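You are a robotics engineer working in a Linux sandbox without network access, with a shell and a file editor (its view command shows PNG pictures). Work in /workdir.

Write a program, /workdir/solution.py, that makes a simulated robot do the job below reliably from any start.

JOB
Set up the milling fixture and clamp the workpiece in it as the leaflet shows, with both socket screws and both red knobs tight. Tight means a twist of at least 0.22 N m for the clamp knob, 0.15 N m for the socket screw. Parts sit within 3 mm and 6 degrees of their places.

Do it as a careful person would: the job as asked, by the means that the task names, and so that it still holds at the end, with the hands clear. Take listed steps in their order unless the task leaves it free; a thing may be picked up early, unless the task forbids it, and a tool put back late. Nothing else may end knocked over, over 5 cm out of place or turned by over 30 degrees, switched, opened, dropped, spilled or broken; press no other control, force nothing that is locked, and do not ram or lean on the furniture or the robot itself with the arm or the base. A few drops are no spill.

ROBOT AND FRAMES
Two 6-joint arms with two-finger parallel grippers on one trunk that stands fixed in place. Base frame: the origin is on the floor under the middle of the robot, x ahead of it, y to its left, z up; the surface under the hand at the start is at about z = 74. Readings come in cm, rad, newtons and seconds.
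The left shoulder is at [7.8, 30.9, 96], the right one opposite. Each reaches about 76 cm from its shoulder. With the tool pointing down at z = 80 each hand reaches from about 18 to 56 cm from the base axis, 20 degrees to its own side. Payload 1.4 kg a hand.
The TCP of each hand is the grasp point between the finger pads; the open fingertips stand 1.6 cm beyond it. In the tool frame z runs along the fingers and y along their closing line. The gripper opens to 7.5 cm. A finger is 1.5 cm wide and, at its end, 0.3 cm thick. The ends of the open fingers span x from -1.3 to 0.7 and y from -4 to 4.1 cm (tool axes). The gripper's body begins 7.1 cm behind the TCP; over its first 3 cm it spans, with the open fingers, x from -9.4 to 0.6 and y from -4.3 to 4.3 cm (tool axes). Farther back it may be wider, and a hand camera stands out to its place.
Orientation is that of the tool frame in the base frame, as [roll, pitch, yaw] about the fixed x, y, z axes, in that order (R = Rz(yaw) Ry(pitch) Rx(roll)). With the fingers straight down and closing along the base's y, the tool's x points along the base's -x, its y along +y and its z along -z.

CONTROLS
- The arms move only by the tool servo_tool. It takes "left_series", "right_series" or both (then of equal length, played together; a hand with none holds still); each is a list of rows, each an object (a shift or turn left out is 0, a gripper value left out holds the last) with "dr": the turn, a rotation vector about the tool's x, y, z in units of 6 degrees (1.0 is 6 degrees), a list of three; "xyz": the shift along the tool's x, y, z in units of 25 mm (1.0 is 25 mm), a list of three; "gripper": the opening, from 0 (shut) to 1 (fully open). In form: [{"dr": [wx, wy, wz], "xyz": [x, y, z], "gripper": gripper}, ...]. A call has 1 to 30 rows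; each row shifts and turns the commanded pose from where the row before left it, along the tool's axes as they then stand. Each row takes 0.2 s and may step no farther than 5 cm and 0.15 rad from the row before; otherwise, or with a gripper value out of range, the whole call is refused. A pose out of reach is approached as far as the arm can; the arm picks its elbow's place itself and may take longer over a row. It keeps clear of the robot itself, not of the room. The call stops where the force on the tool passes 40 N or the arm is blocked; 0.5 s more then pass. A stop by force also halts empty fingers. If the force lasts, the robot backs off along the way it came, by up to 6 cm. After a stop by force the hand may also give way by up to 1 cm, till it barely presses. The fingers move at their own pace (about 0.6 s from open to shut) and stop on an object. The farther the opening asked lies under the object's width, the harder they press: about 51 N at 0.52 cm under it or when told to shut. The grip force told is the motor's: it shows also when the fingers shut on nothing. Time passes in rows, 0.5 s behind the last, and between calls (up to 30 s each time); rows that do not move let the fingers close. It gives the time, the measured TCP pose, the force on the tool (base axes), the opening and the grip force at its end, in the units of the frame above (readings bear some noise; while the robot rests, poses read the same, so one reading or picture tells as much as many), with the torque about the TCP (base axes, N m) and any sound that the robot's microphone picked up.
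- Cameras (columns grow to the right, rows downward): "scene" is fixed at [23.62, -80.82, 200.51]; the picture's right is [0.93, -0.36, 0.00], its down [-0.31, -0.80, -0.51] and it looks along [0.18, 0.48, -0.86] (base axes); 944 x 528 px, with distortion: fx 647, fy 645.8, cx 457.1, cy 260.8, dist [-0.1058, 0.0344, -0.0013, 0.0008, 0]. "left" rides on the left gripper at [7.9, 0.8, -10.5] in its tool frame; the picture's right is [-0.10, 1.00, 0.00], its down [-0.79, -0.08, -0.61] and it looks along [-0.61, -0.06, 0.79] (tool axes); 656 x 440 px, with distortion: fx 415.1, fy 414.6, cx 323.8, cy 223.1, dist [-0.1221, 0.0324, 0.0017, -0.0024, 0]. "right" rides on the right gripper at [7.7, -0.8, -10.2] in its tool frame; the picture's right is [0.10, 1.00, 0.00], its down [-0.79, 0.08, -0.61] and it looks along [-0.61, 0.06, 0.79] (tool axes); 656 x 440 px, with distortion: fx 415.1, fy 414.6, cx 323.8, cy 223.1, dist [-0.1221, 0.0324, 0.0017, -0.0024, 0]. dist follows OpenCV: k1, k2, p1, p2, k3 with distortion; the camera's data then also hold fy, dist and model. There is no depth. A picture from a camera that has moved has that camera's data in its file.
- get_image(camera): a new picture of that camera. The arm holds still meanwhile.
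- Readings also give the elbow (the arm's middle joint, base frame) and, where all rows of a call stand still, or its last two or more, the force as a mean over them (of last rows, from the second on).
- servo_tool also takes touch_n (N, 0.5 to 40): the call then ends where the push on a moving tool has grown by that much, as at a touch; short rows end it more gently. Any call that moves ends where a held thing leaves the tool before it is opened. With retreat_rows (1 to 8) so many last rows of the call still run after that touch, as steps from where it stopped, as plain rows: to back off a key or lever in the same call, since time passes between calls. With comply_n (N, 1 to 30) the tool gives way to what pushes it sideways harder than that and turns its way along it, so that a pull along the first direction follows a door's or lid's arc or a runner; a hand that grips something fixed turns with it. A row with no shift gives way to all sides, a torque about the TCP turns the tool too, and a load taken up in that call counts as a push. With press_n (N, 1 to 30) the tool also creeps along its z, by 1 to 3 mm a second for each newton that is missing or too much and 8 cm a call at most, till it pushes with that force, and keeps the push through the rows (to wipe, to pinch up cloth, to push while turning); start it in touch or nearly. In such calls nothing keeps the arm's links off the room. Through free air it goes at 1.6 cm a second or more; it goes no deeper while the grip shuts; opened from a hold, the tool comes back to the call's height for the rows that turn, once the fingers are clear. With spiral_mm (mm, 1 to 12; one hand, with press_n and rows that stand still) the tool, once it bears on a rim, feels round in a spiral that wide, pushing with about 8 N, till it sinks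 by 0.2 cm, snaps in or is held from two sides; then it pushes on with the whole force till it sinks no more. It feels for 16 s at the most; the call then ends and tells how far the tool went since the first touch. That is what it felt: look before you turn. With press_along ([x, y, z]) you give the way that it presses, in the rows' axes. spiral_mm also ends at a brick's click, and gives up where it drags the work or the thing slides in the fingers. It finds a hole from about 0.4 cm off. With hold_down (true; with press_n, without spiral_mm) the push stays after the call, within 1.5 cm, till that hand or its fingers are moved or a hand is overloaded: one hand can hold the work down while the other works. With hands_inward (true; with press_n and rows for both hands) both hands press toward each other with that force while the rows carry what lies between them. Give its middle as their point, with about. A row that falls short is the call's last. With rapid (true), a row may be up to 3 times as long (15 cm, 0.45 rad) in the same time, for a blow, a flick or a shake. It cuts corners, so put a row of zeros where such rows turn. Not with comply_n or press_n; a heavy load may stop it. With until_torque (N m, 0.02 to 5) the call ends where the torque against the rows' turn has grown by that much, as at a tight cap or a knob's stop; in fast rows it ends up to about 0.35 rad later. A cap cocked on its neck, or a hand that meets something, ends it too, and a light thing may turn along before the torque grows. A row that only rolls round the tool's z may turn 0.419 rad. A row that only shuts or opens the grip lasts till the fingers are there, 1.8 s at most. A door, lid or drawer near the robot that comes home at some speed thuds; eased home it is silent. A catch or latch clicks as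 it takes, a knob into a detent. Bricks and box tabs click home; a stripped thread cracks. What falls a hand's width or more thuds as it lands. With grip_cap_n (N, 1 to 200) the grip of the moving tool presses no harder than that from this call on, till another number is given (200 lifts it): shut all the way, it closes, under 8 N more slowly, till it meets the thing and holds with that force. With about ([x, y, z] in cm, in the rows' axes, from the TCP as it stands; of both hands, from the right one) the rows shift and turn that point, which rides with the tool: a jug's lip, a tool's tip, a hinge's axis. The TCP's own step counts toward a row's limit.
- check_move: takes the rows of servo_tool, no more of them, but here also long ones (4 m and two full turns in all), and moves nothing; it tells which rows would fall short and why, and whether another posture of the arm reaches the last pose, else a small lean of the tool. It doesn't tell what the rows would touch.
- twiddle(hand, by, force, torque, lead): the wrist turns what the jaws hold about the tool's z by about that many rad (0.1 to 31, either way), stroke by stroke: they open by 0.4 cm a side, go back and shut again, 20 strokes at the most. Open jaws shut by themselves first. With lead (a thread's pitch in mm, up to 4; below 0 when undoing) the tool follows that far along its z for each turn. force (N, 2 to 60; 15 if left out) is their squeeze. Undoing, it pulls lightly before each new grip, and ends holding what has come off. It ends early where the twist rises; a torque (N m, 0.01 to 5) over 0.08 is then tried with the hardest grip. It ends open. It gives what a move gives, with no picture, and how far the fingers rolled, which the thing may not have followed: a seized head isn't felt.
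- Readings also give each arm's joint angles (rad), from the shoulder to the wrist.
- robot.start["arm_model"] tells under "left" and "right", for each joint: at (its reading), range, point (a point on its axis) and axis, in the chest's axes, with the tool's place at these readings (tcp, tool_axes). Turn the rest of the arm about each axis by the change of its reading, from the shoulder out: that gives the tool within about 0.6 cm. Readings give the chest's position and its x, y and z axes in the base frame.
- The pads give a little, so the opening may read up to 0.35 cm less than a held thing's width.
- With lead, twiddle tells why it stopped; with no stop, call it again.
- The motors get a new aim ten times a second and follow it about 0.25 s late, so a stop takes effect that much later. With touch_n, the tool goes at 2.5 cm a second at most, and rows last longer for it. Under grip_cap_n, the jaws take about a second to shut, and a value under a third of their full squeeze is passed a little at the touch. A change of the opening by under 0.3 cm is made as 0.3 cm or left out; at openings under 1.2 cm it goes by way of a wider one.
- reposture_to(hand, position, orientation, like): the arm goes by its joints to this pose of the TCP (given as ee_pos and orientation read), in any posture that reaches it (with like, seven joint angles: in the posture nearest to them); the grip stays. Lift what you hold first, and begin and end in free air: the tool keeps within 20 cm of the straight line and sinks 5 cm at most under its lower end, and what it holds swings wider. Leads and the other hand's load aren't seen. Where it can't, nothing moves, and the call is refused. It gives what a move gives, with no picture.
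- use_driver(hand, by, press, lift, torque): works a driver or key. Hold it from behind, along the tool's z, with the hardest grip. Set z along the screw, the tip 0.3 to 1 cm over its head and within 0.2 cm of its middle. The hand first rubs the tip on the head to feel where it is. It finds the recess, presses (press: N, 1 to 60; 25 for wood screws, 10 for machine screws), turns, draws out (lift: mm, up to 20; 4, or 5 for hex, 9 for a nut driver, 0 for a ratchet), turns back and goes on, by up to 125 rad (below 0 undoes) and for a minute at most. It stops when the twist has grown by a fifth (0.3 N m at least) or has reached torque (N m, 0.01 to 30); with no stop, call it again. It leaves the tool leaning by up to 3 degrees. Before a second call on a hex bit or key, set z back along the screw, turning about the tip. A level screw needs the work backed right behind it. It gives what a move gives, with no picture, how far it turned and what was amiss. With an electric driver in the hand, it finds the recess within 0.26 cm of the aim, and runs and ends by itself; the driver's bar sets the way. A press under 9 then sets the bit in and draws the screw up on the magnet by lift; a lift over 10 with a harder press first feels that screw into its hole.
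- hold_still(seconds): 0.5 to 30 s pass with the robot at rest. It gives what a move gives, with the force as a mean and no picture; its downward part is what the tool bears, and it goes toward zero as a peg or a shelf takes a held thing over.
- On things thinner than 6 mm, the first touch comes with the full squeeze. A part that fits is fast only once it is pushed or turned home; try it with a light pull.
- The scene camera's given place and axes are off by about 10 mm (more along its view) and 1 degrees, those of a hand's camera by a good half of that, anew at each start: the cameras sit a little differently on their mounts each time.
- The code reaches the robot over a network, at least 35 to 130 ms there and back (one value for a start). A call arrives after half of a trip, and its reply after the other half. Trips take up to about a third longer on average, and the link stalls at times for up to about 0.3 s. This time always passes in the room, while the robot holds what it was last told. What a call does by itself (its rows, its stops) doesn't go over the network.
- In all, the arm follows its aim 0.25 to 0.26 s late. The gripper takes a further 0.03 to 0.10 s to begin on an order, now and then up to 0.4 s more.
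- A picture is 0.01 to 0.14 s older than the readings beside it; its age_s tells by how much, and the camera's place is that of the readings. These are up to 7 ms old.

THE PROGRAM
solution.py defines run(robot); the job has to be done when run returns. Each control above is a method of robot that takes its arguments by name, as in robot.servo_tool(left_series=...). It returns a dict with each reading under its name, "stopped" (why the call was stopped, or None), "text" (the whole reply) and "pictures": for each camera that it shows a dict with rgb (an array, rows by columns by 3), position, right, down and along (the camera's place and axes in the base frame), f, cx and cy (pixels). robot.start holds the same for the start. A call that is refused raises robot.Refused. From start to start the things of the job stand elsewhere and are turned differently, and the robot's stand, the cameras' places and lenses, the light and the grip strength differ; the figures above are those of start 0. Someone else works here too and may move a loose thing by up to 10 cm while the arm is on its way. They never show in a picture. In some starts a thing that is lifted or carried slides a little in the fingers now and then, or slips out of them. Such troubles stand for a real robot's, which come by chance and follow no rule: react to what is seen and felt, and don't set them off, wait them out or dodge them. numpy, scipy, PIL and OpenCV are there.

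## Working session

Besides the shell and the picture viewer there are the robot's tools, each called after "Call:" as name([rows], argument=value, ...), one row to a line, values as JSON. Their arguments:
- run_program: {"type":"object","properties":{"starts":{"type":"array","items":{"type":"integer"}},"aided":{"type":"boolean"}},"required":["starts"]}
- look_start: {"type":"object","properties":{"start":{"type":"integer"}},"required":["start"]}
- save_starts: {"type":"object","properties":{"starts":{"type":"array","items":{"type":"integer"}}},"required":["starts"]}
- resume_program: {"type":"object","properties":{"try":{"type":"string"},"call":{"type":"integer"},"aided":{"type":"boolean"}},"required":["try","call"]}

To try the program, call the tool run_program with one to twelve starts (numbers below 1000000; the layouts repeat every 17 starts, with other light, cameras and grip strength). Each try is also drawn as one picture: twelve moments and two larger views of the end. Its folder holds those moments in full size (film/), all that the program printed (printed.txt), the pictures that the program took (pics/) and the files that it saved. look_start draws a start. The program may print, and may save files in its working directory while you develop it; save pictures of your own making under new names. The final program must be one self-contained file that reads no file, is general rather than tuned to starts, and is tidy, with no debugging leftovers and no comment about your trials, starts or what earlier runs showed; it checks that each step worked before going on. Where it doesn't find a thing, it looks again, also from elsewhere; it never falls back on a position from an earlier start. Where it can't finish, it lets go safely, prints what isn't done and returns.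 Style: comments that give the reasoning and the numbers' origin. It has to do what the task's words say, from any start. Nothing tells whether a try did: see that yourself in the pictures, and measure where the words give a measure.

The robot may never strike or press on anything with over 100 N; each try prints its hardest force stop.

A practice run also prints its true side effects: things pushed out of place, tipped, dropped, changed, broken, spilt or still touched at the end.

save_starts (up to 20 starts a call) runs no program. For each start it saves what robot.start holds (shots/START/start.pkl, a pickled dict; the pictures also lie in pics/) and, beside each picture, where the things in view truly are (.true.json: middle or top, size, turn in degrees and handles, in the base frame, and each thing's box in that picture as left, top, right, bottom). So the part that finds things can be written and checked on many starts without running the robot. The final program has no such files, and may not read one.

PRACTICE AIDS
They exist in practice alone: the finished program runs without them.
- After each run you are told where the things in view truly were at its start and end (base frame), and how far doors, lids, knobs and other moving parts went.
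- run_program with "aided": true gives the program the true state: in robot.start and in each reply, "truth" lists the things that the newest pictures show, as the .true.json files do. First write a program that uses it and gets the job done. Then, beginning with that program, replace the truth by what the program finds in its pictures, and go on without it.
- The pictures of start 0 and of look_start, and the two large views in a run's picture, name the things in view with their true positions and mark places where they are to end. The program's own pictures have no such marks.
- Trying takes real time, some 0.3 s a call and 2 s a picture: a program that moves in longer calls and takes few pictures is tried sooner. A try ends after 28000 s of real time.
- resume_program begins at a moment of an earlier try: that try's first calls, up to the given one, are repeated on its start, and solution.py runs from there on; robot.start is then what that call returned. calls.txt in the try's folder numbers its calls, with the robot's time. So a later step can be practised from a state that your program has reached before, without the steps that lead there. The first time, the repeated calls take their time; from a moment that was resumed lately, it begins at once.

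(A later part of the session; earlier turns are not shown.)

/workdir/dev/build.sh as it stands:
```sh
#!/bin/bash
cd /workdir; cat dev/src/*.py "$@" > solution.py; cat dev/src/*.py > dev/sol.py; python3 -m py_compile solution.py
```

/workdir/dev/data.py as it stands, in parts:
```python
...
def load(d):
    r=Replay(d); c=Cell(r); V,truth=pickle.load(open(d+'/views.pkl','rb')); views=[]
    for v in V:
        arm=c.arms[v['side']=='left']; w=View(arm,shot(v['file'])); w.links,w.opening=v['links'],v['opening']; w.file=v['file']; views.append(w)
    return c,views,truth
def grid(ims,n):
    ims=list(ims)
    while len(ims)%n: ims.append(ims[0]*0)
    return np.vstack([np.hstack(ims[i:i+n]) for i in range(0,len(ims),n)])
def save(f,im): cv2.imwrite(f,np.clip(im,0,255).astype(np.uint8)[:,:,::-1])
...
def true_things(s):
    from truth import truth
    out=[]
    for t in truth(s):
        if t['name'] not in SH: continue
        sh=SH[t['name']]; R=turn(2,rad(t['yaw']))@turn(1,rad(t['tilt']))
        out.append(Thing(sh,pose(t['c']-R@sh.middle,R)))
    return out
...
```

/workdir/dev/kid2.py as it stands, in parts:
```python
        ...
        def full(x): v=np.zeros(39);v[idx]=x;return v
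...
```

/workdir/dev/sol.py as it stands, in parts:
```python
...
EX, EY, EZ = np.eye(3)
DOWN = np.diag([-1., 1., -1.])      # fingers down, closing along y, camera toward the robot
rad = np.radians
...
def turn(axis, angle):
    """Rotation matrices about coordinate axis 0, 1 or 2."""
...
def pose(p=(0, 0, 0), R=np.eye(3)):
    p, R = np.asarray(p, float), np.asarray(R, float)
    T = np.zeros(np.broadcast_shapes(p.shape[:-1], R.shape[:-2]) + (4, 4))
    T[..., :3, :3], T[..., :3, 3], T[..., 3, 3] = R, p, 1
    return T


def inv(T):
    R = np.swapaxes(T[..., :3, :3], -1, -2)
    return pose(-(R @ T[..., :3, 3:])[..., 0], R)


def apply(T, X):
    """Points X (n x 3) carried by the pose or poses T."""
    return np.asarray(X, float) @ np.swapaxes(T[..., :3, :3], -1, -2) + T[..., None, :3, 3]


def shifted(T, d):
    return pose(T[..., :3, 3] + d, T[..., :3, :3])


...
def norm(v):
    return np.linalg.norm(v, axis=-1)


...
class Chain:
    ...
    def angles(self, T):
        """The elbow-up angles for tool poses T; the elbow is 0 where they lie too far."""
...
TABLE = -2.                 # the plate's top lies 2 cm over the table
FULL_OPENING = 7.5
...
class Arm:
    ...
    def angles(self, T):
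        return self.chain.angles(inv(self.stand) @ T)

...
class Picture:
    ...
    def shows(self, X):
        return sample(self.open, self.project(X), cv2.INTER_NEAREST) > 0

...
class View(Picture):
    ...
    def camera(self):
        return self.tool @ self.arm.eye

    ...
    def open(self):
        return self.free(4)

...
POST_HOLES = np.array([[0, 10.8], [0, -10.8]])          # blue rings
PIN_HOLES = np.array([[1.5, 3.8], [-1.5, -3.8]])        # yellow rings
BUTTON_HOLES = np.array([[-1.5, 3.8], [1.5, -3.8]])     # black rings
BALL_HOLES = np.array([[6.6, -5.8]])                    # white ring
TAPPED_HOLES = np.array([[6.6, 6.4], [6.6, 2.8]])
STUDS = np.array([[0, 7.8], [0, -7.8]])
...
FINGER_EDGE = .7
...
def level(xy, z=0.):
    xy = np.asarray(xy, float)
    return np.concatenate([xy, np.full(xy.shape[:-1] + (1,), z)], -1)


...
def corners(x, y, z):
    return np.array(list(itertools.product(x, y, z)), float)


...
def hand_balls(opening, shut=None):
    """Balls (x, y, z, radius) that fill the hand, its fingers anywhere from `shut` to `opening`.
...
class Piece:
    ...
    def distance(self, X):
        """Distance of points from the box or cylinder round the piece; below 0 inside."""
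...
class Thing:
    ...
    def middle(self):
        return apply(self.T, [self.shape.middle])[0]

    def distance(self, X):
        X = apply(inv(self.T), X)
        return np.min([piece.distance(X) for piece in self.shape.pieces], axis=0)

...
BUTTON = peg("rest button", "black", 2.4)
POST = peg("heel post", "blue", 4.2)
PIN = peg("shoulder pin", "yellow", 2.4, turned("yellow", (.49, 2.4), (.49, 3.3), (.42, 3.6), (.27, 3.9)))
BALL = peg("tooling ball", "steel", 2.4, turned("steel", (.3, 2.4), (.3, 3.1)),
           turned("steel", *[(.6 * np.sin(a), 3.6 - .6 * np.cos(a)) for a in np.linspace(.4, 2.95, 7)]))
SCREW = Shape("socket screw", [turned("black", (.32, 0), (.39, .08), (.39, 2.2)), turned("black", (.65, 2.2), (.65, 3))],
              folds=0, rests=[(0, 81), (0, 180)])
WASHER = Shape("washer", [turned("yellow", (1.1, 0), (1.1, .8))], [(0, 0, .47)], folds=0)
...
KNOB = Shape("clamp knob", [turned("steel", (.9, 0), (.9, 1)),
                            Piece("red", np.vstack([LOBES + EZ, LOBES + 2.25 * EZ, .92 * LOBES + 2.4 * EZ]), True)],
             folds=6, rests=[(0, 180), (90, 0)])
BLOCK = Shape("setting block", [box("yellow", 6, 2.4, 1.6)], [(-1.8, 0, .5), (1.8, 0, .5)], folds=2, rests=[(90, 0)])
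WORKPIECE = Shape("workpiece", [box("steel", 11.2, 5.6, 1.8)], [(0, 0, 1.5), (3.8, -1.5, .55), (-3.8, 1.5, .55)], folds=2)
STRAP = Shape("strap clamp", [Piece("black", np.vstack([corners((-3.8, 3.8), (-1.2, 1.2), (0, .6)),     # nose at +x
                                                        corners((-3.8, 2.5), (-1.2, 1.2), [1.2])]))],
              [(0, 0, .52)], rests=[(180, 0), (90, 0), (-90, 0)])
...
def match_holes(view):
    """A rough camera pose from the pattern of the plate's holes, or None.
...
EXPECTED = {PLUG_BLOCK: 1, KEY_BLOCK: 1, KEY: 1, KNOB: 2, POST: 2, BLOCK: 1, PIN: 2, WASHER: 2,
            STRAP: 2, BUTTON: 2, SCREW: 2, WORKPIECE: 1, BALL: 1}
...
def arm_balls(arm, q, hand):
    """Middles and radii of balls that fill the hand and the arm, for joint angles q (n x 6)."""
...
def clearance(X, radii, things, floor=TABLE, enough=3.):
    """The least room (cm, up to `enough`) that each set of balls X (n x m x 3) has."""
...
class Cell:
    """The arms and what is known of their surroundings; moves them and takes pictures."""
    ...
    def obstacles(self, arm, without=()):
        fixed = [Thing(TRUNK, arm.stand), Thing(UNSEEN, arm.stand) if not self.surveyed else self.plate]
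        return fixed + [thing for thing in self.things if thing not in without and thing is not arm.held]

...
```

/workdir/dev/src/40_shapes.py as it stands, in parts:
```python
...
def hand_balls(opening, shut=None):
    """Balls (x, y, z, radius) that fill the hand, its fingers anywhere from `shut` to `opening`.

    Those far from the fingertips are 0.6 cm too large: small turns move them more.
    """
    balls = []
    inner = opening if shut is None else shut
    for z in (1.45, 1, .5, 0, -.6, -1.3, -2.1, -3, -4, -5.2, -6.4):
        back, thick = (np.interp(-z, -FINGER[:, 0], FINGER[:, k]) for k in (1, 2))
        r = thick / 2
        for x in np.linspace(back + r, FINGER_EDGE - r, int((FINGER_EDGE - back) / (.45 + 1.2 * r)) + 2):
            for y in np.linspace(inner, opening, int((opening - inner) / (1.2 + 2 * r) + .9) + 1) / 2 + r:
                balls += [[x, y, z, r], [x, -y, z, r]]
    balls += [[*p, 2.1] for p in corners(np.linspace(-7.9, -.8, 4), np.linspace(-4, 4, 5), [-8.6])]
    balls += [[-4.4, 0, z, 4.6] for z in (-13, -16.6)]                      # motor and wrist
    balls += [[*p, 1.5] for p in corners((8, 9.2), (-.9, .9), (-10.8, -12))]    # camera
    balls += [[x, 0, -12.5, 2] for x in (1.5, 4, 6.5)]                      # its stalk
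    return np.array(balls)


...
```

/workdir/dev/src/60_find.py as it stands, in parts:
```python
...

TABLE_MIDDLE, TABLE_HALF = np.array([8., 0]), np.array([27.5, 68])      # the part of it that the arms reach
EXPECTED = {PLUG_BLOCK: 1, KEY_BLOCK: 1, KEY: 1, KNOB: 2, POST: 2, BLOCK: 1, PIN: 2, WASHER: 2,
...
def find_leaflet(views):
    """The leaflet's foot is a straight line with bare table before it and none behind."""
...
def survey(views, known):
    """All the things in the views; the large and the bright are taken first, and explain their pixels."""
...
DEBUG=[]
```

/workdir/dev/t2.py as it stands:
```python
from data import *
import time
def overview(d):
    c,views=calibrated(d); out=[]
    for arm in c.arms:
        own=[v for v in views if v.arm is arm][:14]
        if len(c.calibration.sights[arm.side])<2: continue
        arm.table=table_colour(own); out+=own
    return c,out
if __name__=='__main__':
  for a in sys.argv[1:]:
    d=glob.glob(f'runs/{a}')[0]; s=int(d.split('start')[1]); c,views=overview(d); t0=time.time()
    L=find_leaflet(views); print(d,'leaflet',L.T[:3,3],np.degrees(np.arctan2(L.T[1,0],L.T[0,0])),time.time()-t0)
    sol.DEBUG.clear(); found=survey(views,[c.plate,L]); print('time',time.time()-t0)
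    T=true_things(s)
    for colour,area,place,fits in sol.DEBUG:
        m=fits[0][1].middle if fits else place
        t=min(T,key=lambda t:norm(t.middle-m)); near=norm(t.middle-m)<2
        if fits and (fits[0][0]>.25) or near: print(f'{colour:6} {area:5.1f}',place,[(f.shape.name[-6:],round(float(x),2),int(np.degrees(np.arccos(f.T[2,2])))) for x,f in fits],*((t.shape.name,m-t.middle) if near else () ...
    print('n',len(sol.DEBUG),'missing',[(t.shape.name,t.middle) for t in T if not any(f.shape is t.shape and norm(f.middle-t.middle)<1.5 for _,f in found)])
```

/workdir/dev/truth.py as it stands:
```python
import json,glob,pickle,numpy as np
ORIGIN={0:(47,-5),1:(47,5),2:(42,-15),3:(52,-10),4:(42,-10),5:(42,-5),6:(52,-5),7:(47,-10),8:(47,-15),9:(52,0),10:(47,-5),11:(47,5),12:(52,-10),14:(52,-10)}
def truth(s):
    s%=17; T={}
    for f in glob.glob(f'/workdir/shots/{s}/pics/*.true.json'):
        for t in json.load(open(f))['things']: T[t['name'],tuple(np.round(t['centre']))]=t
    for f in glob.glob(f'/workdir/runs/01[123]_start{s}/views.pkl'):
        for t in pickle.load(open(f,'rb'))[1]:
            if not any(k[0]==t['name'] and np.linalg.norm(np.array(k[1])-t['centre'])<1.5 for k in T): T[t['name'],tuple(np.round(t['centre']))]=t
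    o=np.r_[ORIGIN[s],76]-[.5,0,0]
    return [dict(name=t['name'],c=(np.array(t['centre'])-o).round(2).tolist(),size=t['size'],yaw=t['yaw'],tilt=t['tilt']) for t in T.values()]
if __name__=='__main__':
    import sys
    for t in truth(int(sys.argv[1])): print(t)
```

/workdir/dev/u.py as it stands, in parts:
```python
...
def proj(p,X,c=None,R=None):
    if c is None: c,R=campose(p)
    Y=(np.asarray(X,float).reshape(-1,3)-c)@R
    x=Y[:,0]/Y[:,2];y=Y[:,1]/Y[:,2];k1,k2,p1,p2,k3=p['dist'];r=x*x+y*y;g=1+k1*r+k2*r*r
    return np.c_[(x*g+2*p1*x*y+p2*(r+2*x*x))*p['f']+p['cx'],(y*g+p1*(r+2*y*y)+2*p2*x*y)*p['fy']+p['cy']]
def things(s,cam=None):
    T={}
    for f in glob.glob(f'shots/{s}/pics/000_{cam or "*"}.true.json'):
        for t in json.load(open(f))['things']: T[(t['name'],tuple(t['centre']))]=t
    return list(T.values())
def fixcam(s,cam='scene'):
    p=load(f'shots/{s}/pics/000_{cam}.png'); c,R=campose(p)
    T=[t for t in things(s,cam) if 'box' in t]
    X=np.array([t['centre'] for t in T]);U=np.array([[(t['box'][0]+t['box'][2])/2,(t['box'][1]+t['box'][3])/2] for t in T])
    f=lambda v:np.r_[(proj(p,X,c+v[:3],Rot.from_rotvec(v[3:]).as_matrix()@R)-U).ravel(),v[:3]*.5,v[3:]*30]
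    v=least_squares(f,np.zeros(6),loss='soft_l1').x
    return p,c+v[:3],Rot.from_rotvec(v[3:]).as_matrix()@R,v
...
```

```bash
cd /workdir && sed -i 's/np.array(\[8., 0\]), np.array(\[27.5, 68\])/np.array([8., 0]), np.array([27.5, 65])/' dev/src/60_find.py && dev/build.sh && sed -i 's/-\[.5,0,0\]/-[.2,0,0]/' dev/truth.py && cat > dev/t3.py <<'E'
from t2 import *
for a in sys.argv[1:]:
    d=glob.glob(f'runs/{a}')[0]; s=int(d.split('start')[1]); c,views=overview(d); t0=time.time()
    L=find_leaflet(views); sol.DEBUG.clear(); found=survey(views,[c.plate,L]); T=true_things(s)
    ok=[];bad=[];err=[]
    for colour,area,place,fits in sol.DEBUG:
        if not fits: continue
        x,f=fits[0]; t=min(T,key=lambda t:norm(t.middle-f.middle))
        if t.shape is f.shape and norm(t.middle-f.middle)<1.6:
            tilt=np.degrees(np.arccos([f.T[2,2],t.T[2,2]])); err.append(f.middle-t.middle)
            if x<.55 or len(fits)>1 and x-fits[1][0]<.1 or abs(tilt[0]-tilt[1])>5 or abs(err[-1][2])>.3: ok.append(f"{f.shape.name[-6:]} {x:.2f}/{fits[1][0] if len(fits)>1 else 0:.2f} t{tilt[0]:.0f}/{tilt[1]:.0f} dz{err[-1][2]:.1f}")
        elif x>.33: bad.append(f"{f.shape.name[-6:]} {x:.2f} {f.middle.round(0)}"+(f' near {t.shape.name[-6:]}' if t.distance(f.middle[None])[0]<1.5 else ''))
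    seen=lambda t:sum(v.shows(t.middle[None])[0] for v in views)
    print(a,len(views),f'{time.time()-t0:.0f}s leaflet',L.T[:2,3],'err',np.mean(err,0),np.std(err,0),'\n  weak',ok,'\n  other',bad,'\n  missing',[(t.shape.name[-6:],seen(t)) for t in T if seen(t) and not any(f.shape is t.shape and norm(f.middle-t.middle)<1.6 for _,f in found)],flush=True)
E
(python3 dev/t3.py 011_start0 012_start3 012_start6 012_start12 013_start1 012_start4 > /tmp/a.txt 2>&1 &  python3 dev/t3.py 013_start14 012_start7 012_start10 012_start11 012_start2 012_start5 012_start8 > /tmp/b.txt 2>&1; wait); sleep 20; cat /tmp/a.txt /tmp/b.txt
```

```text
011_start0 28 27s leaflet [26.5 -4.5] err [-0.04 -0.03 -0.01] [0.13 0.22 0.1 ] 
  weak [' clamp 0.72/0.00 t180/0 dz0.0', 'button 0.75/0.66 t0/0 dz0.0', 'button 0.61/0.44 t90/0 dz-0.4', 'g ball 0.41/0.07 t0/0 dz-0.0'] 
  other [' block 0.68 [-7. 30. -1.]', ' block 0.62 [  8. -33.  -0.]', 'ex key 0.65 [  8. -38.   4.]', 'er pin 0.44 [  9. -48.  -0.] near washer', ' screw 0.69 [ 13. -31.  -1.]', ' screw 0.52 [ 12. -32.  -1.]'] 
  missing []
012_start3 28 25s leaflet [29.5  3. ] err [0.1  0.12 0.02] [0.15 0.12 0.04] 
  weak [' screw 0.54/0.47 t81/81 dz0.1', 'g ball 0.40/0.09 t0/0 dz-0.0'] 
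  other [' block 0.75 [-7. 30. -1.]', ' block 0.67 [ 17. -28.  -0.]', 'l post 0.50 [17. -1.  0.] near l post', 'ex key 0.60 [ 15. -32.   4.]', ' clamp 0.47 [ 5. 14. -1.] near button', ' screw 0.44 [ 7. 15. -1.]', 'kpiece 0.48 [ 6. -6. -1.]'] 
  missing [('button', np.int64(11)), ('l post', np.int64(10))]
012_start6 28 24s leaflet [29.  -4.5] err [-0.03 -0.06  0.01] [0.35 0.1  0.03] 
  weak ['g ball 0.45/0.15 t0/0 dz-0.0'] 
  other [' block 0.66 [-7. 30. -1.]', ' block 0.66 [  7. -30.  -0.]', 'ex key 0.63 [  7. -35.   4.]', ' screw 0.61 [ 20. -38.  -1.]'] 
  missing []
012_start12 28 35s leaflet [26. -9.] err [0.03 0.02 0.01] [0.19 0.1  0.03] 
  weak ['er pin 0.54/0.24 t0/0 dz0.0', ' clamp 0.49/0.00 t180/0 dz0.0', ' clamp 0.75/0.00 t180/0 dz0.0', 'kpiece 0.51/0.00 t0/0 dz0.0', 'g ball 0.37/0.05 t0/0 dz-0.0'] 
  other [' block 0.48 [-7. 30. -1.]', ' block 0.61 [  7. -28.  -0.]', ' block 0.55 [  7. -24.  -0.]', 'ex key 0.37 [  7. -33.   4.]', 'ex key 0.35 [-6. 26.  4.]', ' screw 0.50 [ 18. -40.  -1.]', 'button 0.37 [  3. -18.  -1.] near  screw', ' clamp 0.44 [  3. -13.  -1.]', 'g ball 0.34 [25.  9. -1.]'] 
  missing [('g ball', np.int64(7))]
013_start1 14 17s leaflet [25.5 -9. ] err [ 0.18 -0.09  0.02] [0.18 0.12 0.03] 
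  weak ['er pin 0.53/0.36 t0/0 dz0.0', ' clamp 0.73/0.00 t180/0 dz0.0', 'g ball 0.36/0.17 t0/0 dz-0.0'] 
  other [' block 0.68 [  8. -33.  -0.]', 'l post 0.73 [ 8. 31. -1.]', 'l post 0.66 [ 8. 30.  0.] near l post', 'ex key 0.62 [  8. -38.   4.]', 'ex key 0.35 [-13.  -3.   4.]', ' screw 0.64 [ 18. -29.  -1.]', ' clamp 0.34 [-20. -19.  -1.]'] 
  missing [('l post', np.int64(1)), ('g ball', np.int64(3))]
012_start4 14 22s leaflet [26.  3.] err [0.15 0.03 0.02] [0.15 0.12 0.04] 
  weak ['kpiece 0.53/0.00 t0/0 dz0.0', 'g ball 0.45/0.13 t0/0 dz-0.0'] 
  other [' block 0.48 [-6. 30. -1.]', ' block 0.68 [ 17. -28.  -0.]', 'l post 0.69 [-19.  16.  -1.]', 'ex key 0.65 [ 17. -32.   4.]', 'er pin 0.62 [-8. 17. -1.] near er pin', 'g ball 0.43 [-15.  12.  -1.] near g ball'] 
  missing []
013_start14 28 24s leaflet [25. 12.] err [-0.02 -0.01  0.02] [0.13 0.07 0.04] 
  weak ['er pin 0.55/0.24 t0/0 dz0.0', 'washer 0.51/0.28 t0/0 dz0.0', 'g ball 0.39/0.08 t0/0 dz-0.0'] 
  other [' block 0.72 [-7. 30. -1.]', ' block 0.68 [ 13. -26.  -0.]', 'ex key 0.63 [ 11. -31.   4.]', ' clamp 0.44 [38. 62. -1.]', 'button 0.44 [ -9. -17.  -1.] near  block'] 
  missing [('g ball', np.int64(13))]
012_start7 28 30s leaflet [29.5 -6. ] err [ 0.09 -0.08  0.01] [0.11 0.08 0.03] 
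  weak ['er pin 0.54/0.20 t0/0 dz0.0', 'g ball 0.44/0.12 t0/0 dz-0.0'] 
  other [' block 0.67 [-7. 30. -1.]', ' block 0.66 [ 10. -28.  -0.]', 'ex key 0.46 [  9. -33.   4.]', 'washer 0.45 [-10.  -1.  -2.] near  block', ' screw 0.68 [ 20. -18.  -1.]', ' clamp 0.33 [-20.  29.  -1.]', 'g ball 0.42 [ 31. -26.   0.]'] 
  missing []
012_start10 27 28s leaflet [27. -3.] err [-0.   -0.08 -0.02] [0.16 0.23 0.16] 
  weak ['er pin 0.54/0.26 t0/0 dz0.0', 'er pin 0.40/0.23 t0/0 dz0.0', ' clamp 0.58/0.38 t180/0 dz0.0', 'button 0.64/0.61 t0/11 dz-0.7', 'g ball 0.46/0.11 t0/0 dz-0.0'] 
  other [' block 0.64 [  7. -33.  -0.]', 'ex key 0.48 [-9. 38.  4.]', 'washer 0.46 [-10. -42.  -2.] near  block', ' clamp 0.36 [-20.  25.  -1.]', 'button 0.40 [16. -6. -1.] near  screw'] 
  missing [('er pin', np.int64(3))]
012_start11 14 31s leaflet [26.  9.] err [ 0.19 -0.03 -0.05] [0.15 0.27 0.2 ] 
  weak ['er pin 0.45/0.38 t0/8 dz-0.8', 'g ball 0.39/0.09 t0/0 dz-0.0'] 
  other ['ex key 0.34 [10. -7.  4.]', 'ex key 0.40 [11. -6.  4.]', ' clamp 0.34 [22. 23. -1.]'] 
  missing [('g ball', np.int64(2)), ('kpiece', np.int64(1)), (' screw', np.int64(4))]
012_start2 14 25s leaflet [24.5 15. ] err [ 0.18 -0.04  0.01] [0.15 0.1  0.03] 
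  weak ['g ball 0.39/0.12 t0/0 dz-0.0'] 
  other [' block 0.58 [-7. 30. -1.]', ' block 0.64 [  0. -31.  -0.]', 'ex key 0.59 [  0. -36.   4.]', ' screw 0.71 [ -8. -22.  -1.]', ' clamp 0.36 [26. 44. -1.]', ' clamp 0.37 [ 6. 24. -1.]'] 
  missing [('g ball', np.int64(2))]
012_start5 14 20s leaflet [27.5  6. ] err [ 0.08 -0.06  0.01] [0.12 0.12 0.03] 
  weak ['kpiece 0.42/0.00 t0/0 dz0.0', 'g ball 0.38/0.06 t0/0 dz-0.0'] 
  other [' block 0.67 [-7. 30. -1.]', ' block 0.62 [  9. -26.  -0.]', 'ex key 0.61 [  8. -30.   4.]', 'er pin 0.59 [-1. 44. -1.] near er pin', 'er pin 0.53 [-1. 44. -1.]', ' screw 0.67 [ 17. -13.  -1.]', ' clamp 0.39 [23. 35. -1.]', 'kpiece 0.38 [ 30. -15.  -1.]', 'g ball 0.35 [ 24. -16.   0.]'] 
  missing [('er pin', np.int64(1)), ('g ball', np.int64(5))]
012_start8 14 28s leaflet [28.  -4.5] err [-0.03 -0.03  0.06] [0.2  0.19 0.21] 
  weak ['l post 0.46/0.00 t180/0 dz-0.0', 'l post 0.33/0.00 t0/0 dz0.0', 'er pin 0.49/0.27 t0/0 dz0.0', ' screw 0.33/0.33 t180/81 dz1.0', 'kpiece 0.54/0.00 t0/0 dz0.0', 'g ball 0.44/0.11 t0/0 dz-0.0'] 
  other [' block 0.57 [-9. 29. -0.]', ' clamp 0.35 [-6. 43. -1.]'] 
  missing []
```

```bash
cd /workdir
cat > dev/src/72_grips.py <<'E'
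# --------------------------------------------------------------------------- ways to hold a part

class Grips:
    """Ways to pinch a shape across one width: tool poses in the shape's frame, and their costs.

    The pads close along the y axis of the shape turned by `yaw` and touch it within the
    ranges `x` and `z`. The wider the touch is spread, the better the grip resists twisting.
    """

    def __init__(self, shape, width, x, z, yaw=0., grams=0):
        self.shape, self.width = shape, width
        touch = corners(np.linspace(*x, int((x[1] - x[0]) / .2) + 1), [0], np.linspace(*z, 13))
        anchors = corners(np.linspace(*x, int((x[1] - x[0]) / 1.3) // 2 * 2 + 3)[1:-1], [0],
                          [max(np.mean(z), z[1] - .8)])
        R = turn(1, rad(np.arange(-180, 180, 6.))) @ DOWN
        if shape.folds == 1:
            R = np.concatenate([R, turn(2, np.pi) @ R])
        # The anchor lies from 0.3 to 1.3 cm behind the fingertips.
        poses = (pose(anchors[:, None, None], R[:, None]) @ pose(corners((0, .3), [0], (-1.3, -1, -.7, -.3)))).reshape(-1, 4, 4)
        on = apply(inv(poses), touch)
        inside = np.min([1.6 - on[..., 2], on[..., 2] + 1, FINGER_EDGE - on[..., 0], (on[..., 0] - on[..., 2] + 2.3) * .7], 0)
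        weight = np.clip(inside / .3, 0, 1) + 1e-6
        middle = weight @ touch / weight.sum(1)[:, None]
        spread = np.sqrt((weight * norm(touch - middle[:, None]) ** 2).sum(1) / weight.sum(1))
        cost = (.5 + grams / 1500 * abs(middle[:, 0]) + .03 * abs(middle[:, 0])) / (spread + .05) + .3 * (1.5 - np.minimum(weight.sum(1) / 8, 1.5))
        good = (spread > .12) & (weight.sum(1) > 3)
        self.poses, self.costs = pose(R=turn(2, yaw)) @ poses[good], cost[good]


GRIPS = {}
for _grips in [Grips(BUTTON, 1.6, (0, 0), (1.2, 2.4)), Grips(PIN, 1.6, (0, 0), (1.2, 2.4)),
               Grips(BALL, 1.6, (0, 0), (1.2, 2.4)), Grips(POST, 1.6, (0, 0), (1.2, 4.2)),
               Grips(SCREW, 1.3, (0, 0), (2.2, 3)), Grips(WASHER, 2.2, (0, 0), (0, .8)),
               Grips(KNOB, 3.2, (-.8, .8), (1, 2.3)), Grips(STRAP, 2.4, (-3.8, 3.8), (0, 1.2)),
               Grips(BLOCK, 2.4, (-3, 3), (0, 1.6)), Grips(BLOCK, 6, (-1.2, 1.2), (0, 1.6), np.pi / 2),
               Grips(WORKPIECE, 5.6, (-5.6, 5.6), (0, 1.8), grams=280)]:
    GRIPS.setdefault(_grips.shape, []).append(_grips)


def twins(shape, T):
    """The poses that look like T. For a round thing that lies, the two with its y axis level."""
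    if shape.folds or abs(T[2, 2]) > .9:
        count = shape.folds or 24
        return T @ pose(R=turn(2, np.arange(count) * 2 * np.pi / count))
    return T @ pose(R=turn(2, np.arctan2(T[2, 1], T[2, 0]) + np.array([0, np.pi])))


def stance(arm, tools, width, gape, things, rises=(0, 2.)):
    """The cost of standing at each tool pose, and over it, with the fingers up to `gape` wider
    than `width`. It is infinite where the arm can't, and grows near limits and obstacles."""
    cost = np.full(len(tools), np.inf)
    balls = hand_balls(min(width + gape, FULL_OPENING), width)
    low = (tools[:, 2, :3] @ balls[:, :3].T - balls[:, 3]).min(1) + tools[:, 2, 3] - TABLE
    able = np.nonzero((low > .05) & (abs(tools[:, 2, 1]) < .21))[0]
    q = np.array([arm.angles(shifted(tools[able], rise * EZ)) for rise in rises])
    slack = arm.slack(q).min(0)
    able, q, slack = able[slack > .04], q[:, slack > .04], slack[slack > .04]
    if len(able):
        room = np.min([clearance(*arm_balls(arm, angles, balls), things, -np.inf, 1.) for angles in q], 0)
        cost[able] = np.where(room > .08, .12 / slack + .5 * (1 / np.maximum(room, .08) - 1) + .1 / low[able], np.inf)
    return cost


def stances(arm, grips, T, gape, things, rises=(0, 2.), among=slice(None)):
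    """For each grip, the least cost of holding the part at T, and the twin of T that has it."""
    copies = twins(grips.shape, T)
    tools = copies[:, None] @ grips.poses[among]
    cost = stance(arm, tools.reshape(-1, 4, 4), grips.width, gape, things, rises).reshape(tools.shape[:2])
    return cost.min(0), copies[cost.argmin(0)]


# The places, in the leaflet's order. Heights: the collars stand 1.2 cm high and carry the
# workpiece (1.8 cm), on which the straps (1.2 cm) and then the washers (0.8 cm) lie.
def seats(shape, places, z, yaws=(0, 0)):
    return [Thing(shape, pose(level(place, z), turn(2, rad(yaw)))) for place, yaw in zip(places, yaws)]


STEPS = [seats(BLOCK, [TAPPED_HOLES.mean(0)], 0, [90]),
         seats(SCREW, TAPPED_HOLES, -.6),
         seats(PIN, PIN_HOLES, -1.2) + seats(BUTTON, BUTTON_HOLES, -1.2),
         seats(BALL, BALL_HOLES, -1.2) + seats(POST, POST_HOLES, -1.2),
         seats(WORKPIECE, [(0, 0)], 1.2, [90]),
         seats(STRAP, STUDS, 3, [-90, 90]),
         seats(WASHER, STUDS, 4.2),
         seats(KNOB, STUDS, 5)]


E
dev/build.sh; cat > dev/t4.py <<'E'
from data import *
from truth import ORIGIN
import time
for g in GRIPS.values(): print([(x.shape.name[-6:],len(x.poses),round(x.costs.min(),2)) for x in g],end=' ')
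print()
class R: pass
for s in map(int,sys.argv[1:]):
    r=R(); r.start=pickle.load(open(f'shots/{s}/start.pkl','rb')); c=Cell(r); c.surveyed=True
    for arm in c.arms: arm.stand=pose([-ORIGIN[s][0]+.2,-ORIGIN[s][1],-76])
    c.things=true_things(s); t0=time.time(); out=[]
    for step in STEPS:
        for seat in step:
            best=[]
            loose=[t for t in c.things if t.shape is seat.shape and not hasattr(t,'done')]
            for arm in c.arms:
                for g in GRIPS[seat.shape]:
                    T=shifted(seat.T,.6*EZ*(seat.shape is SCREW))
                    put,_=stances(arm,g,T,.6,c.obstacles(arm),(0,2,4) if seat.T[2,3]>1 else (0,2))
                    for t in loose:
                        take,_=stances(arm,g,t.T,1.4,c.obstacles(arm,[t]))
                        k=(take+put+g.costs).argmin()
                        best.append(((take+put+g.costs)[k],arm.side[0],t,np.degrees(np.arccos(-g.poses[k][2,2]))*np.sign(g.poses[k][2,0]*-1),take.min(),put.min()))
            if best:
                b=min(best,key=lambda x:x[0]); c.things.remove(b[2])
                out.append(f'{seat.shape.name[-5:]} {b[1]}{b[3]:.0f} {b[0]:.1f}' if b[0]<1e9 else f'{seat.shape.name[-5:].upper()} RELAY take {min(x[4] for x in best if x[2] is b[2]):.1f} put {min(x[5] for x in best):.1f}')
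            seat.done=1; c.things.append(seat)
    print(s,f'{time.time()-t0:.0f}s',' | '.join(out),flush=True)
E
(timeout 550 python3 dev/t4.py 0 1 2 3 4 5 6 > /tmp/a.txt 2>&1 &  timeout 550 python3 dev/t4.py 7 8 9 10 11 12 14 > /tmp/b.txt 2>&1; wait); cat /tmp/a.txt; tail -n +2 /tmp/b.txt
```

```text
[('button', 480, np.float64(1.18))] [('er pin', 480, np.float64(1.18))] [('g ball', 480, np.float64(1.18))] [('l post', 480, np.float64(0.51))] [(' screw', 480, np.float64(1.67))] [('washer', 480, np.float64(1.67))] [('p knob', 480, np.float64(0.71))] [(' clamp', 4800, np.float64(0.45))] [(' block', 2400, np.float64(0.45)), (' block', 480, np.float64(0.58))] [('kpiece', 4320, np.float64(0.46))] 
0 18s block r24 2.9 | screw r-42 7.6 | r pin l0 4.1 | r pin l-12 5.7 | utton l0 3.7 | utton l24 7.8 |  BALL RELAY take 0.2 put 1.6 |  post l48 1.3 |  post l48 1.9 | PIECE RELAY take inf put 0.2 | clamp r18 2.3 | clamp r0 1.8 | ASHER RELAY take 3.0 put 5.4 | ASHER RELAY take inf put 4.9 |  knob r36 1.2 |  knob l48 1.2
1 18s block l30 3.7 | SCREW RELAY take 2.1 put 0.6 | r pin l0 3.6 | r pin l0 4.1 | utton l0 3.7 | UTTON RELAY take 0.5 put 1.6 |  ball l-24 7.9 |  post l48 1.3 |  post r48 1.3 | piece l48 1.7 | clamp l0 1.8 | clamp l18 2.6 | ASHER RELAY take 1.3 put 4.9 | asher r0 9.0 |  knob l48 1.2 |  knob l48 1.2
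2 21s block r12 2.6 | SCREW RELAY take 0.6 put 0.5 | r pin r0 3.5 | r pin r-18 5.4 | utton l0 4.3 | UTTON RELAY take 0.2 put 1.4 |  BALL RELAY take 0.2 put 1.4 |  post l48 1.3 |  post r48 1.3 | piece l42 1.5 | clamp r-24 2.5 | clamp r0 1.7 | asher r0 8.4 | ASHER RELAY take 3.0 put 4.8 |  knob r30 1.2 |  knob r42 1.3
3 14s block r-30 3.0 | screw r-42 6.0 | screw r-48 6.8 | r pin r0 4.0 | r pin r0 3.7 | utton r-24 6.8 | UTTON RELAY take 0.3 put 1.6 |  BALL RELAY take 0.2 put 2.5 |  post l48 1.2 |  post r42 1.5 | PIECE RELAY take inf put 0.2 | clamp r-24 2.8 | CLAMP RELAY take inf put 0.3 | ASHER RELAY take 1.2 put inf | asher r0 8.5 |  knob r36 1.2 |  knob r30 1.2
4 23s block r0 2.1 | screw r-48 5.6 | SCREW RELAY take 0.5 put 0.5 | r pin r0 3.6 | r pin l-12 4.8 | utton l0 3.7 | utton l24 8.0 |  ball r0 3.6 |  post l48 1.3 |  post r48 1.4 | piece l30 1.4 | clamp r0 1.8 | clamp r0 1.7 | asher r0 8.6 | asher r0 8.7 |  knob l42 1.2 |  knob r12 1.2
5 24s block r6 2.3 | SCREW RELAY take 0.4 put 0.6 | r pin l0 3.6 | r pin r0 3.6 | utton l0 3.6 | utton r0 3.5 |  ball r-24 6.9 |  post l48 1.3 |  post r48 1.3 | piece l24 1.5 | clamp r6 2.1 | clamp r18 2.4 | asher r0 8.9 | asher r0 8.4 |  knob r36 1.2 |  knob r18 1.2
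6 7s block r48 6.0 | screw r54 4.8 | r pin l-18 5.2 | r pin l24 8.4 | utton l0 4.3 | UTTON RELAY take 0.2 put 1.7 |  BALL RELAY take 0.2 put 2.5 |  post l48 1.2 |  POST RELAY take inf put 0.1 | piece l48 1.6 | clamp r-30 6.3 | clamp r6 2.0 | ASHER RELAY take 1.2 put 7.3 | asher r0 8.8 |  knob l42 1.2 |  knob r30 1.2
7 18s block r18 2.5 | screw r-48 5.5 | r pin r0 3.7 | r pin l-30 7.3 | utton l0 4.0 | UTTON RELAY take 0.2 put 1.5 |  ball r24 7.9 |  post l48 1.3 |  post r48 1.3 | PIECE RELAY take inf put 0.2 | clamp r12 2.1 | clamp r0 1.7 | asher r0 9.0 | asher r0 8.5 |  knob r36 1.2 |  knob r18 1.2
8 20s block r6 2.3 | screw r-42 8.3 | SCREW RELAY take inf put 0.6 | r pin r0 3.6 | r pin r0 3.6 | UTTON RELAY take 0.3 put 1.5 | UTTON RELAY take 0.4 put 1.5 |  ball r0 3.6 |  post l48 1.2 |  post r48 1.3 | piece l42 1.6 | clamp r0 2.1 | CLAMP RELAY take inf put 0.3 | asher r0 8.6 | ASHER RELAY take inf put 4.9 |  knob r30 1.2 |  knob r18 1.2
9 14s block r42 4.4 | SCREW RELAY take inf put 0.8 | SCREW RELAY take inf put 0.9 | r pin l-12 4.6 | R PIN RELAY take inf put 1.6 | utton l0 3.8 | utton r18 5.6 |  BALL RELAY take 0.2 put 4.3 |  post l48 1.3 |  post r48 1.4 | piece l48 1.7 | clamp l-12 2.3 | clamp r-12 2.2 | ASHER RELAY take inf put 5.6 | asher r0 9.1 |  knob l42 1.2 |  knob r36 1.2
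10 18s block r24 3.0 | screw l-48 6.3 | SCREW RELAY take 2.0 put 0.7 | r pin l0 3.9 | r pin l-12 5.3 | utton l0 4.8 | utton r-36 8.4 |  ball r0 3.7 |  post l48 1.3 |  post l48 1.8 | piece l42 1.5 | clamp l12 2.1 | clamp r-12 2.0 | asher r0 9.5 | asher r0 8.5 |  knob r42 1.2 |  knob r30 1.2
11 19s block l30 3.3 | SCREW RELAY take inf put 0.6 | SCREW RELAY take 1.9 put 0.6 | r pin l0 3.7 | r pin l0 4.9 | utton l0 3.6 | utton l0 3.9 |  ball r-6 5.1 |  post l48 1.3 |  post r48 1.3 | piece l18 1.5 | clamp l0 1.8 | clamp r6 2.0 | ASHER RELAY take 1.2 put 4.9 | asher r0 9.0 |  knob l42 1.2 |  knob r36 1.2
12 15s block r24 3.1 | SCREW RELAY take 0.6 put 0.9 | r pin r0 3.9 | r pin r0 3.7 | utton r0 3.8 | UTTON RELAY take 1.0 put 1.6 |  BALL RELAY take 0.2 put 2.5 |  post l48 1.2 |  post r48 1.3 | PIECE RELAY take inf put 0.2 | clamp r-18 3.0 | clamp r-18 3.8 | ASHER RELAY take 1.3 put inf | asher r0 8.5 |  knob r36 1.2 |  knob r48 1.2
14 13s block r-30 2.9 | screw r-42 6.0 | screw r60 5.8 | r pin r0 4.0 | R PIN RELAY take inf put 1.5 | utton r0 3.8 | UTTON RELAY take 0.2 put 1.6 |  BALL RELAY take 0.5 put 2.5 |  post l48 1.2 |  post l54 3.5 | piece l48 1.6 | clamp r-24 2.7 | clamp r-24 2.5 | ASHER RELAY take 1.2 put inf | asher r0 8.6 |  knob r42 1.2 |  knob r30 1.2
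```

```bash
cd /workdir && cat > dev/t1.py <<'E'
from data import *
class R: pass
for s in (12,13,15,16):
    r=R(); r.start=pickle.load(open(f'shots/{s}/start.pkl','rb')); c=Cell(r)
    for v in c.lens.values():
        cam=match_holes(v)
        if cam is not None: print(s,(inv(v.arm.stand)@v.camera@inv(cam))[:3,3])
E
python3 dev/t1.py; python3 - <<'E'
s=open('/workdir/dev/src/40_shapes.py').read()
s=s.replace("balls += [[*p, 1.5] for p in corners((8, 9.2), (-.9, .9), (-10.8, -12))]    # camera","balls += [[*(p @ turn(1, rad(37.6)) + [8.6, 0, -11.4]), 1] for p in corners((-.8, .8), (-1.4, 0, 1.4), (-.8, .8))]   # camera")
open('/workdir/dev/src/40_shapes.py','w').write(s)
E
cat > dev/t1.py <<'E'
from data import *
fs=sorted(glob.glob('runs/014_start9/film/*.png'))+sorted(glob.glob('runs/013_start14/film/*.png'))
print(cv2.imread(fs[0]).shape)
save('v/a.png',grid([cv2.resize(cv2.imread(f)[:,:,::-1],None,fx=.55,fy=.55,interpolation=cv2.INTER_AREA) for f in fs[5:11]+fs[18:24]],4))
E
python3 dev/t1.py
```

```text
12 [52.89 -3.6  74.34]
13 [39.72 -4.37 76.85]
13 [41.45 -4.58 76.18]
15 [41.15  0.81 75.7 ]
15 [41.16  0.16 74.72]
16 [45.17 -0.9  74.11]
(400, 640, 3)
```

View /workdir/v/a.png

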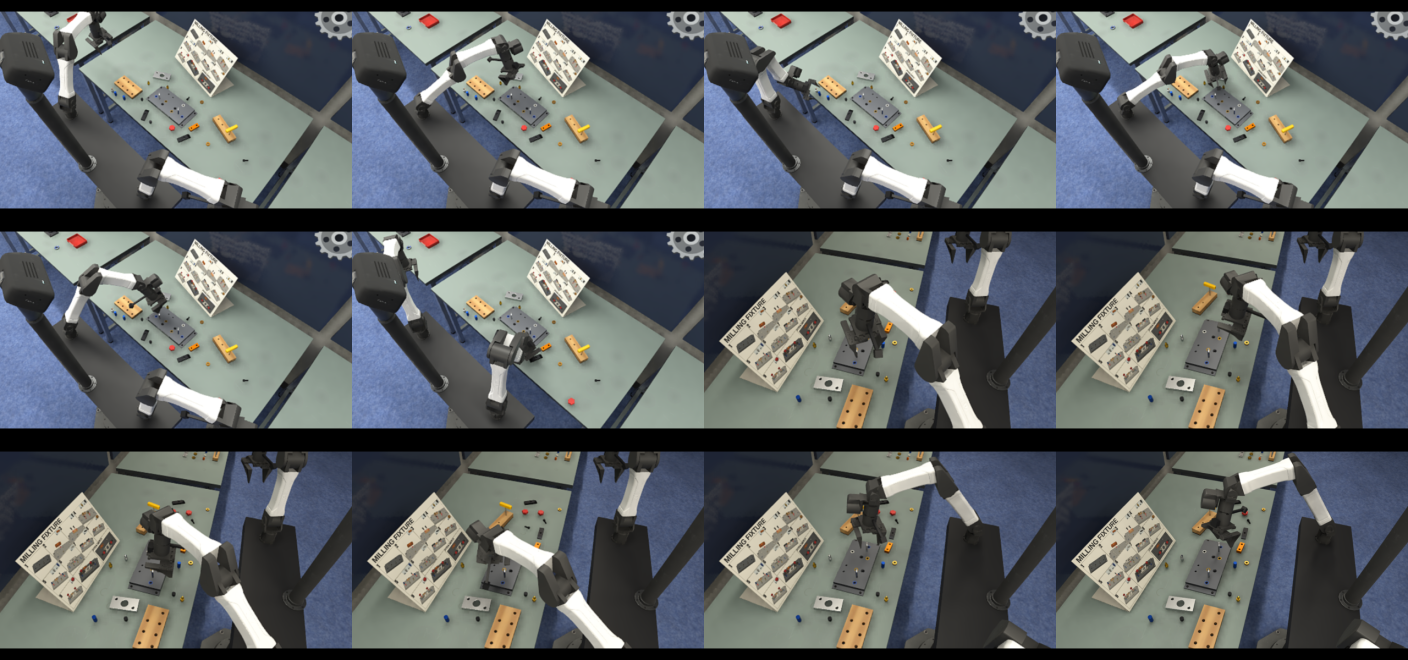

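```bash
cd /workdir && cat > dev/t1.py <<'E'
from u import *
for s in (12,13,15,16):
    p,c,R,v=fixcam(s); im=cv2.GaussianBlur(p['rgb'].astype(np.float32),(0,0),1.5); best=[]
    for x in (41.8,46.8,51.8):
        for y in range(-20,11,5):
            U=proj(p,[[x,y+10.8,76],[x,y-10.8,76],[x+1.5,y+3.8,76],[x-1.5,y-3.8,76]],c,R).round().astype(int); q=im[U[:,1],U[:,0]]
            best.append((round(float((q[:,2]-q[:,0])@[1,1,-1,-1])),x,y))
    print(s,sorted(best)[::-1][:2])
E
python3 dev/t1.py
```

```text
12 [(169, 51.8, -10), (66, 41.8, -15)]
13 [(45, 41.8, -5), (9, 41.8, 0)]
15 [(121, 41.8, 0), (12, 51.8, -15)]
16 [(151, 46.8, 0), (4, 41.8, -5)]
```

```bash
cd /workdir && sed -i 's/14:(52,-10)}/14:(52,-10),13:(42,-5),15:(42,0),16:(47,0)}/' dev/truth.py && python3 - <<'E'
s=open('/workdir/dev/src/72_grips.py').read()
i=s.index('class Grips:'); j=s.index('def twins')
s=s[:i]+'''class Grips:
    """Ways to pinch a shape across one width: tool poses in the shape's frame, and their costs.

    The pads close along the y axis of `frame` and touch the shape within the ranges `x` and
    `z` there. The wider the touch is spread, the better the grip resists twisting.
    """

    def __init__(self, shape, width, x, z, frame=np.eye(4), grams=0, extra=0):
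        self.shape, self.width = shape, width
        touch = corners(np.linspace(*x, int((x[1] - x[0]) / .2) + 1), [0], np.linspace(*z, 13))
        anchors = corners(np.linspace(*x, int((x[1] - x[0]) / 1.6) // 2 * 2 + 3)[1:-1], [0], [max(np.mean(z), z[1] - .8)])
        steepest = 180 if len(shape.rests) > 1 and shape.folds in (0, 6) else 66
        R = turn(1, rad(np.arange(-steepest, min(steepest + 1, 180), 6.))) @ DOWN
        if shape.folds == 1:
            R = np.concatenate([R, turn(2, np.pi) @ R])
        # The anchor lies on the finger's last 1.3 cm.
        spots = corners((-.5, -.25, 0, .25, .5) if x[1] == x[0] else (-.4, 0, .4), [0], (1.45, 1.3, 1.1, .9, .6, .3))
        poses = (pose(anchors[:, None, None], R[:, None]) @ pose(-spots)).reshape(-1, 4, 4)
        on = apply(inv(poses), touch)
        inside = np.min([1.6 - on[..., 2], on[..., 2] + 1, FINGER_EDGE - on[..., 0], (on[..., 0] - on[..., 2] + 2.3) * .7], 0)
        weight = np.clip(inside / .3, 0, 1) + 1e-6
        middle = weight @ touch / weight.sum(1)[:, None]
        spread = np.sqrt((weight * norm(touch - middle[:, None]) ** 2).sum(1) / weight.sum(1))
        hanging = abs(apply(frame, middle)[:, :2]).max(1)
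        cost = extra + (.5 + (.03 + grams / 1500) * hanging) / (spread + .05) + 1 - np.minimum(weight.sum(1) / 12, 1)
        good = (spread > .09) & (weight.sum(1) > 3)
        self.poses, self.costs = frame @ poses[good], cost[good]


ACROSS = turn(2, np.pi / 2)
ALL_GRIPS = [*(Grips(shape, 1.6, (0, 0), (1.2, 2.4)) for shape in (BUTTON, PIN, BALL)),
             Grips(POST, 1.6, (0, 0), (1.2, 4.2)), Grips(PIN, 1, (0, 0), (2.4, 3.4), extra=2),
             Grips(SCREW, 1.3, (0, 0), (2.2, 3)), Grips(WASHER, 2.2, (0, 0), (0, .8)),
             Grips(KNOB, 3.2, (-.8, .8), (1, 2.3)), Grips(STRAP, 2.4, (-3.8, 3.8), (0, 1.2)),
             Grips(BLOCK, 2.4, (-3, 3), (0, 1.6)), Grips(BLOCK, 6, (-1.2, 1.2), (0, 1.6), pose(R=ACROSS)),
             Grips(WORKPIECE, 5.6, (-5.6, 5.6), (0, 1.8), grams=280)]
GRIPS = {shape: [grips for grips in ALL_GRIPS if grips.shape is shape] for shape in EXPECTED}


'''+s[j:]
i=s.index('def stance(')
j=s.index('# The places, in the')
s=s[:i]+'''def stances(arm, grips, T, gape, things, rises=(0, 2.), among=slice(None)):
    """For each grip, the least cost of holding the part at T, and the twin of T that has it.

    The hand must have room there and `rises` over it, with the fingers up to `gape` wider
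    than the part. The cost is infinite where it hasn't, and grows near limits and obstacles.
    """
    copies = twins(grips.shape, T)
    tools = copies[:, None] @ grips.poses[among]
    balls = hand_balls(min(grips.width + gape, FULL_OPENING), grips.width)
    low = (tools[0, :, 2, :3] @ balls[:, :3].T - balls[:, 3]).min(1) + tools[0, :, 2, 3] - TABLE
    cost = np.full(tools.shape[:2], np.inf)
    twin, grip = np.nonzero((abs(tools[..., 2, 1]) < .21) & ((low > .04) | (abs(T[2, 2]) < .9)))
    slack = np.min([arm.slack(arm.angles(shifted(tools[twin, grip], rise * EZ))) for rise in rises], 0)
    cost[twin, grip] = np.where(slack > .04, .12 / np.maximum(slack, .04), np.inf)
    # Clearance takes the longest to work out: each grip's twins are tried best first, till one has room.
    best, chosen, every = np.full(cost.shape[1], np.inf), np.zeros(cost.shape[1], int), np.arange(cost.shape[1])
    for twin in cost.argsort(0):
        grip = np.nonzero(cost[twin, every] < best - .5)[0]
        if len(grip):
            twin = twin[grip]
            rooms = [clearance(*arm_balls(arm, arm.angles(shifted(tools[twin, grip], rise * EZ)), balls), things)
                     for rise in rises]
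            total = cost[twin, grip] + np.min(rooms, 0)
            better = total < best[grip]
            best[grip[better]], chosen[grip[better]] = total[better], twin[better]
    return best, copies[chosen]


'''+s[j:]
s=s.replace('''            rooms = [clearance(*arm_balls(arm, arm.angles(shifted(tools[twin, grip], rise * EZ)), balls), things)
                     for rise in rises]
            total = cost[twin, grip] + np.min(rooms, 0)
''','''            total = cost[twin, grip] + np.max([cramp(arm, shifted(tools[twin, grip], rise * EZ), balls, things)
                                               for rise in rises], 0)
''').replace('def stances(','''def cramp(arm, tools, balls, things):
    """The cost of too little room. The fingertips may come close to what lies flat under them."""
    X, radii = arm_balls(arm, arm.angles(tools), balls)
    tips = np.r_[balls[:, 2] > .9, np.zeros(len(radii) - len(balls), bool)]
    body = clearance(X[:, ~tips], radii[~tips], things, TABLE, 1.)
    under = clearance(X[:, tips], radii[tips], things, TABLE, .4)
    beside = clearance(X[:, tips] + .3 * EZ, radii[tips], things, TABLE, .7)
    room = np.minimum(body + .15, beside + .3)
    return np.where((np.minimum(body, under) > .04) & (beside > .12), 1.5 * (1 / np.maximum(room, .1) - 1) + .05 / np.maximum(under, .04), np.inf)


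def stances(''')
open('/workdir/dev/src/72_grips.py','w').write(s)
s=open('/workdir/dev/t4.py').read()
s=s.replace("out.append(f'{seat.shape.name[-5:]} {b[1]}{b[3]:.0f} {b[0]:.1f}' if","out.append((f'{seat.shape.name[-5:]} {b[1]}{b[3]:.0f} {b[0]:.1f}' if b[0]>7 else '') if").replace("' | '.join(out)","' | '.join(filter(None,out))")
s=s.replace("f'{seat.shape.name[-5:].upper()} RELAY take {min(x[4] for x in best if x[2] is b[2]):.1f} put {min(x[5] for x in best):.1f}'","f'{seat.shape.name[-5:].upper()} {min(x[4] for x in best if x[2] is b[2]):.1f}/{min(x[5] for x in best):.1f}'")
s=s.replace("T=shifted(seat.T,.6*EZ*(seat.shape is SCREW))","T=shifted(seat.T,.6*EZ*(seat.shape is SCREW)+.3*EZ*(seat.shape is WASHER))").replace("min(best,key=lambda x:x[0])","min(best,key=lambda x:(x[0],x[4]))")
open('/workdir/dev/t4.py','w').write(s)
E
dev/build.sh; (timeout 570 python3 dev/t4.py 0 1 2 3 4 5 6 7 > /tmp/a.txt 2>&1 &  timeout 570 python3 dev/t4.py 8 9 10 11 12 13 14 15 16 > /tmp/b.txt 2>&1; wait); cat /tmp/a.txt; tail -n +2 /tmp/b.txt
```

```text
[] [] [] [('p knob', 1080, np.float64(0.71))] [('l post', 1642, np.float64(0.51))] [(' block', 1242, np.float64(0.46)), (' block', 414, np.float64(0.57))] [('er pin', 1772, np.float64(1.18)), ('er pin', 1778, np.float64(3.38))] [('washer', 682, np.float64(1.67))] [(' clamp', 4140, np.float64(0.46))] [('button', 1772, np.float64(1.18))] [(' screw', 1782, np.float64(1.67))] [('kpiece', 2898, np.float64(0.46))] [('g ball', 1772, np.float64(1.18))] 
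0 39s 
1 38s SCREW 0.4/0.2 | UTTON 0.2/0.2
2 43s SCREW 0.3/0.2
3 30s screw r-48 7.1 |  BALL 0.2/0.2 | PIECE inf/0.3 | CLAMP inf/0.3
4 50s SCREW 0.2/0.2
5 46s screw l66 8.3
6 25s  POST inf/0.2
7 35s PIECE inf/0.3
8 41s SCREW inf/0.2 | CLAMP inf/0.3
9 30s SCREW inf/0.2 | SCREW inf/0.2
10 40s SCREW 0.4/0.2
11 41s SCREW 0.5/0.2 | SCREW inf/0.2
12 30s SCREW 0.4/0.2 | UTTON 0.5/0.2 |  BALL 0.2/0.2 | PIECE inf/0.3
13 50s SCREW 0.3/0.2
14 26s R PIN inf/0.2
15 48s SCREW 0.3/0.2
16 22s SCREW 0.2/0.2 | ASHER inf/0.4
```

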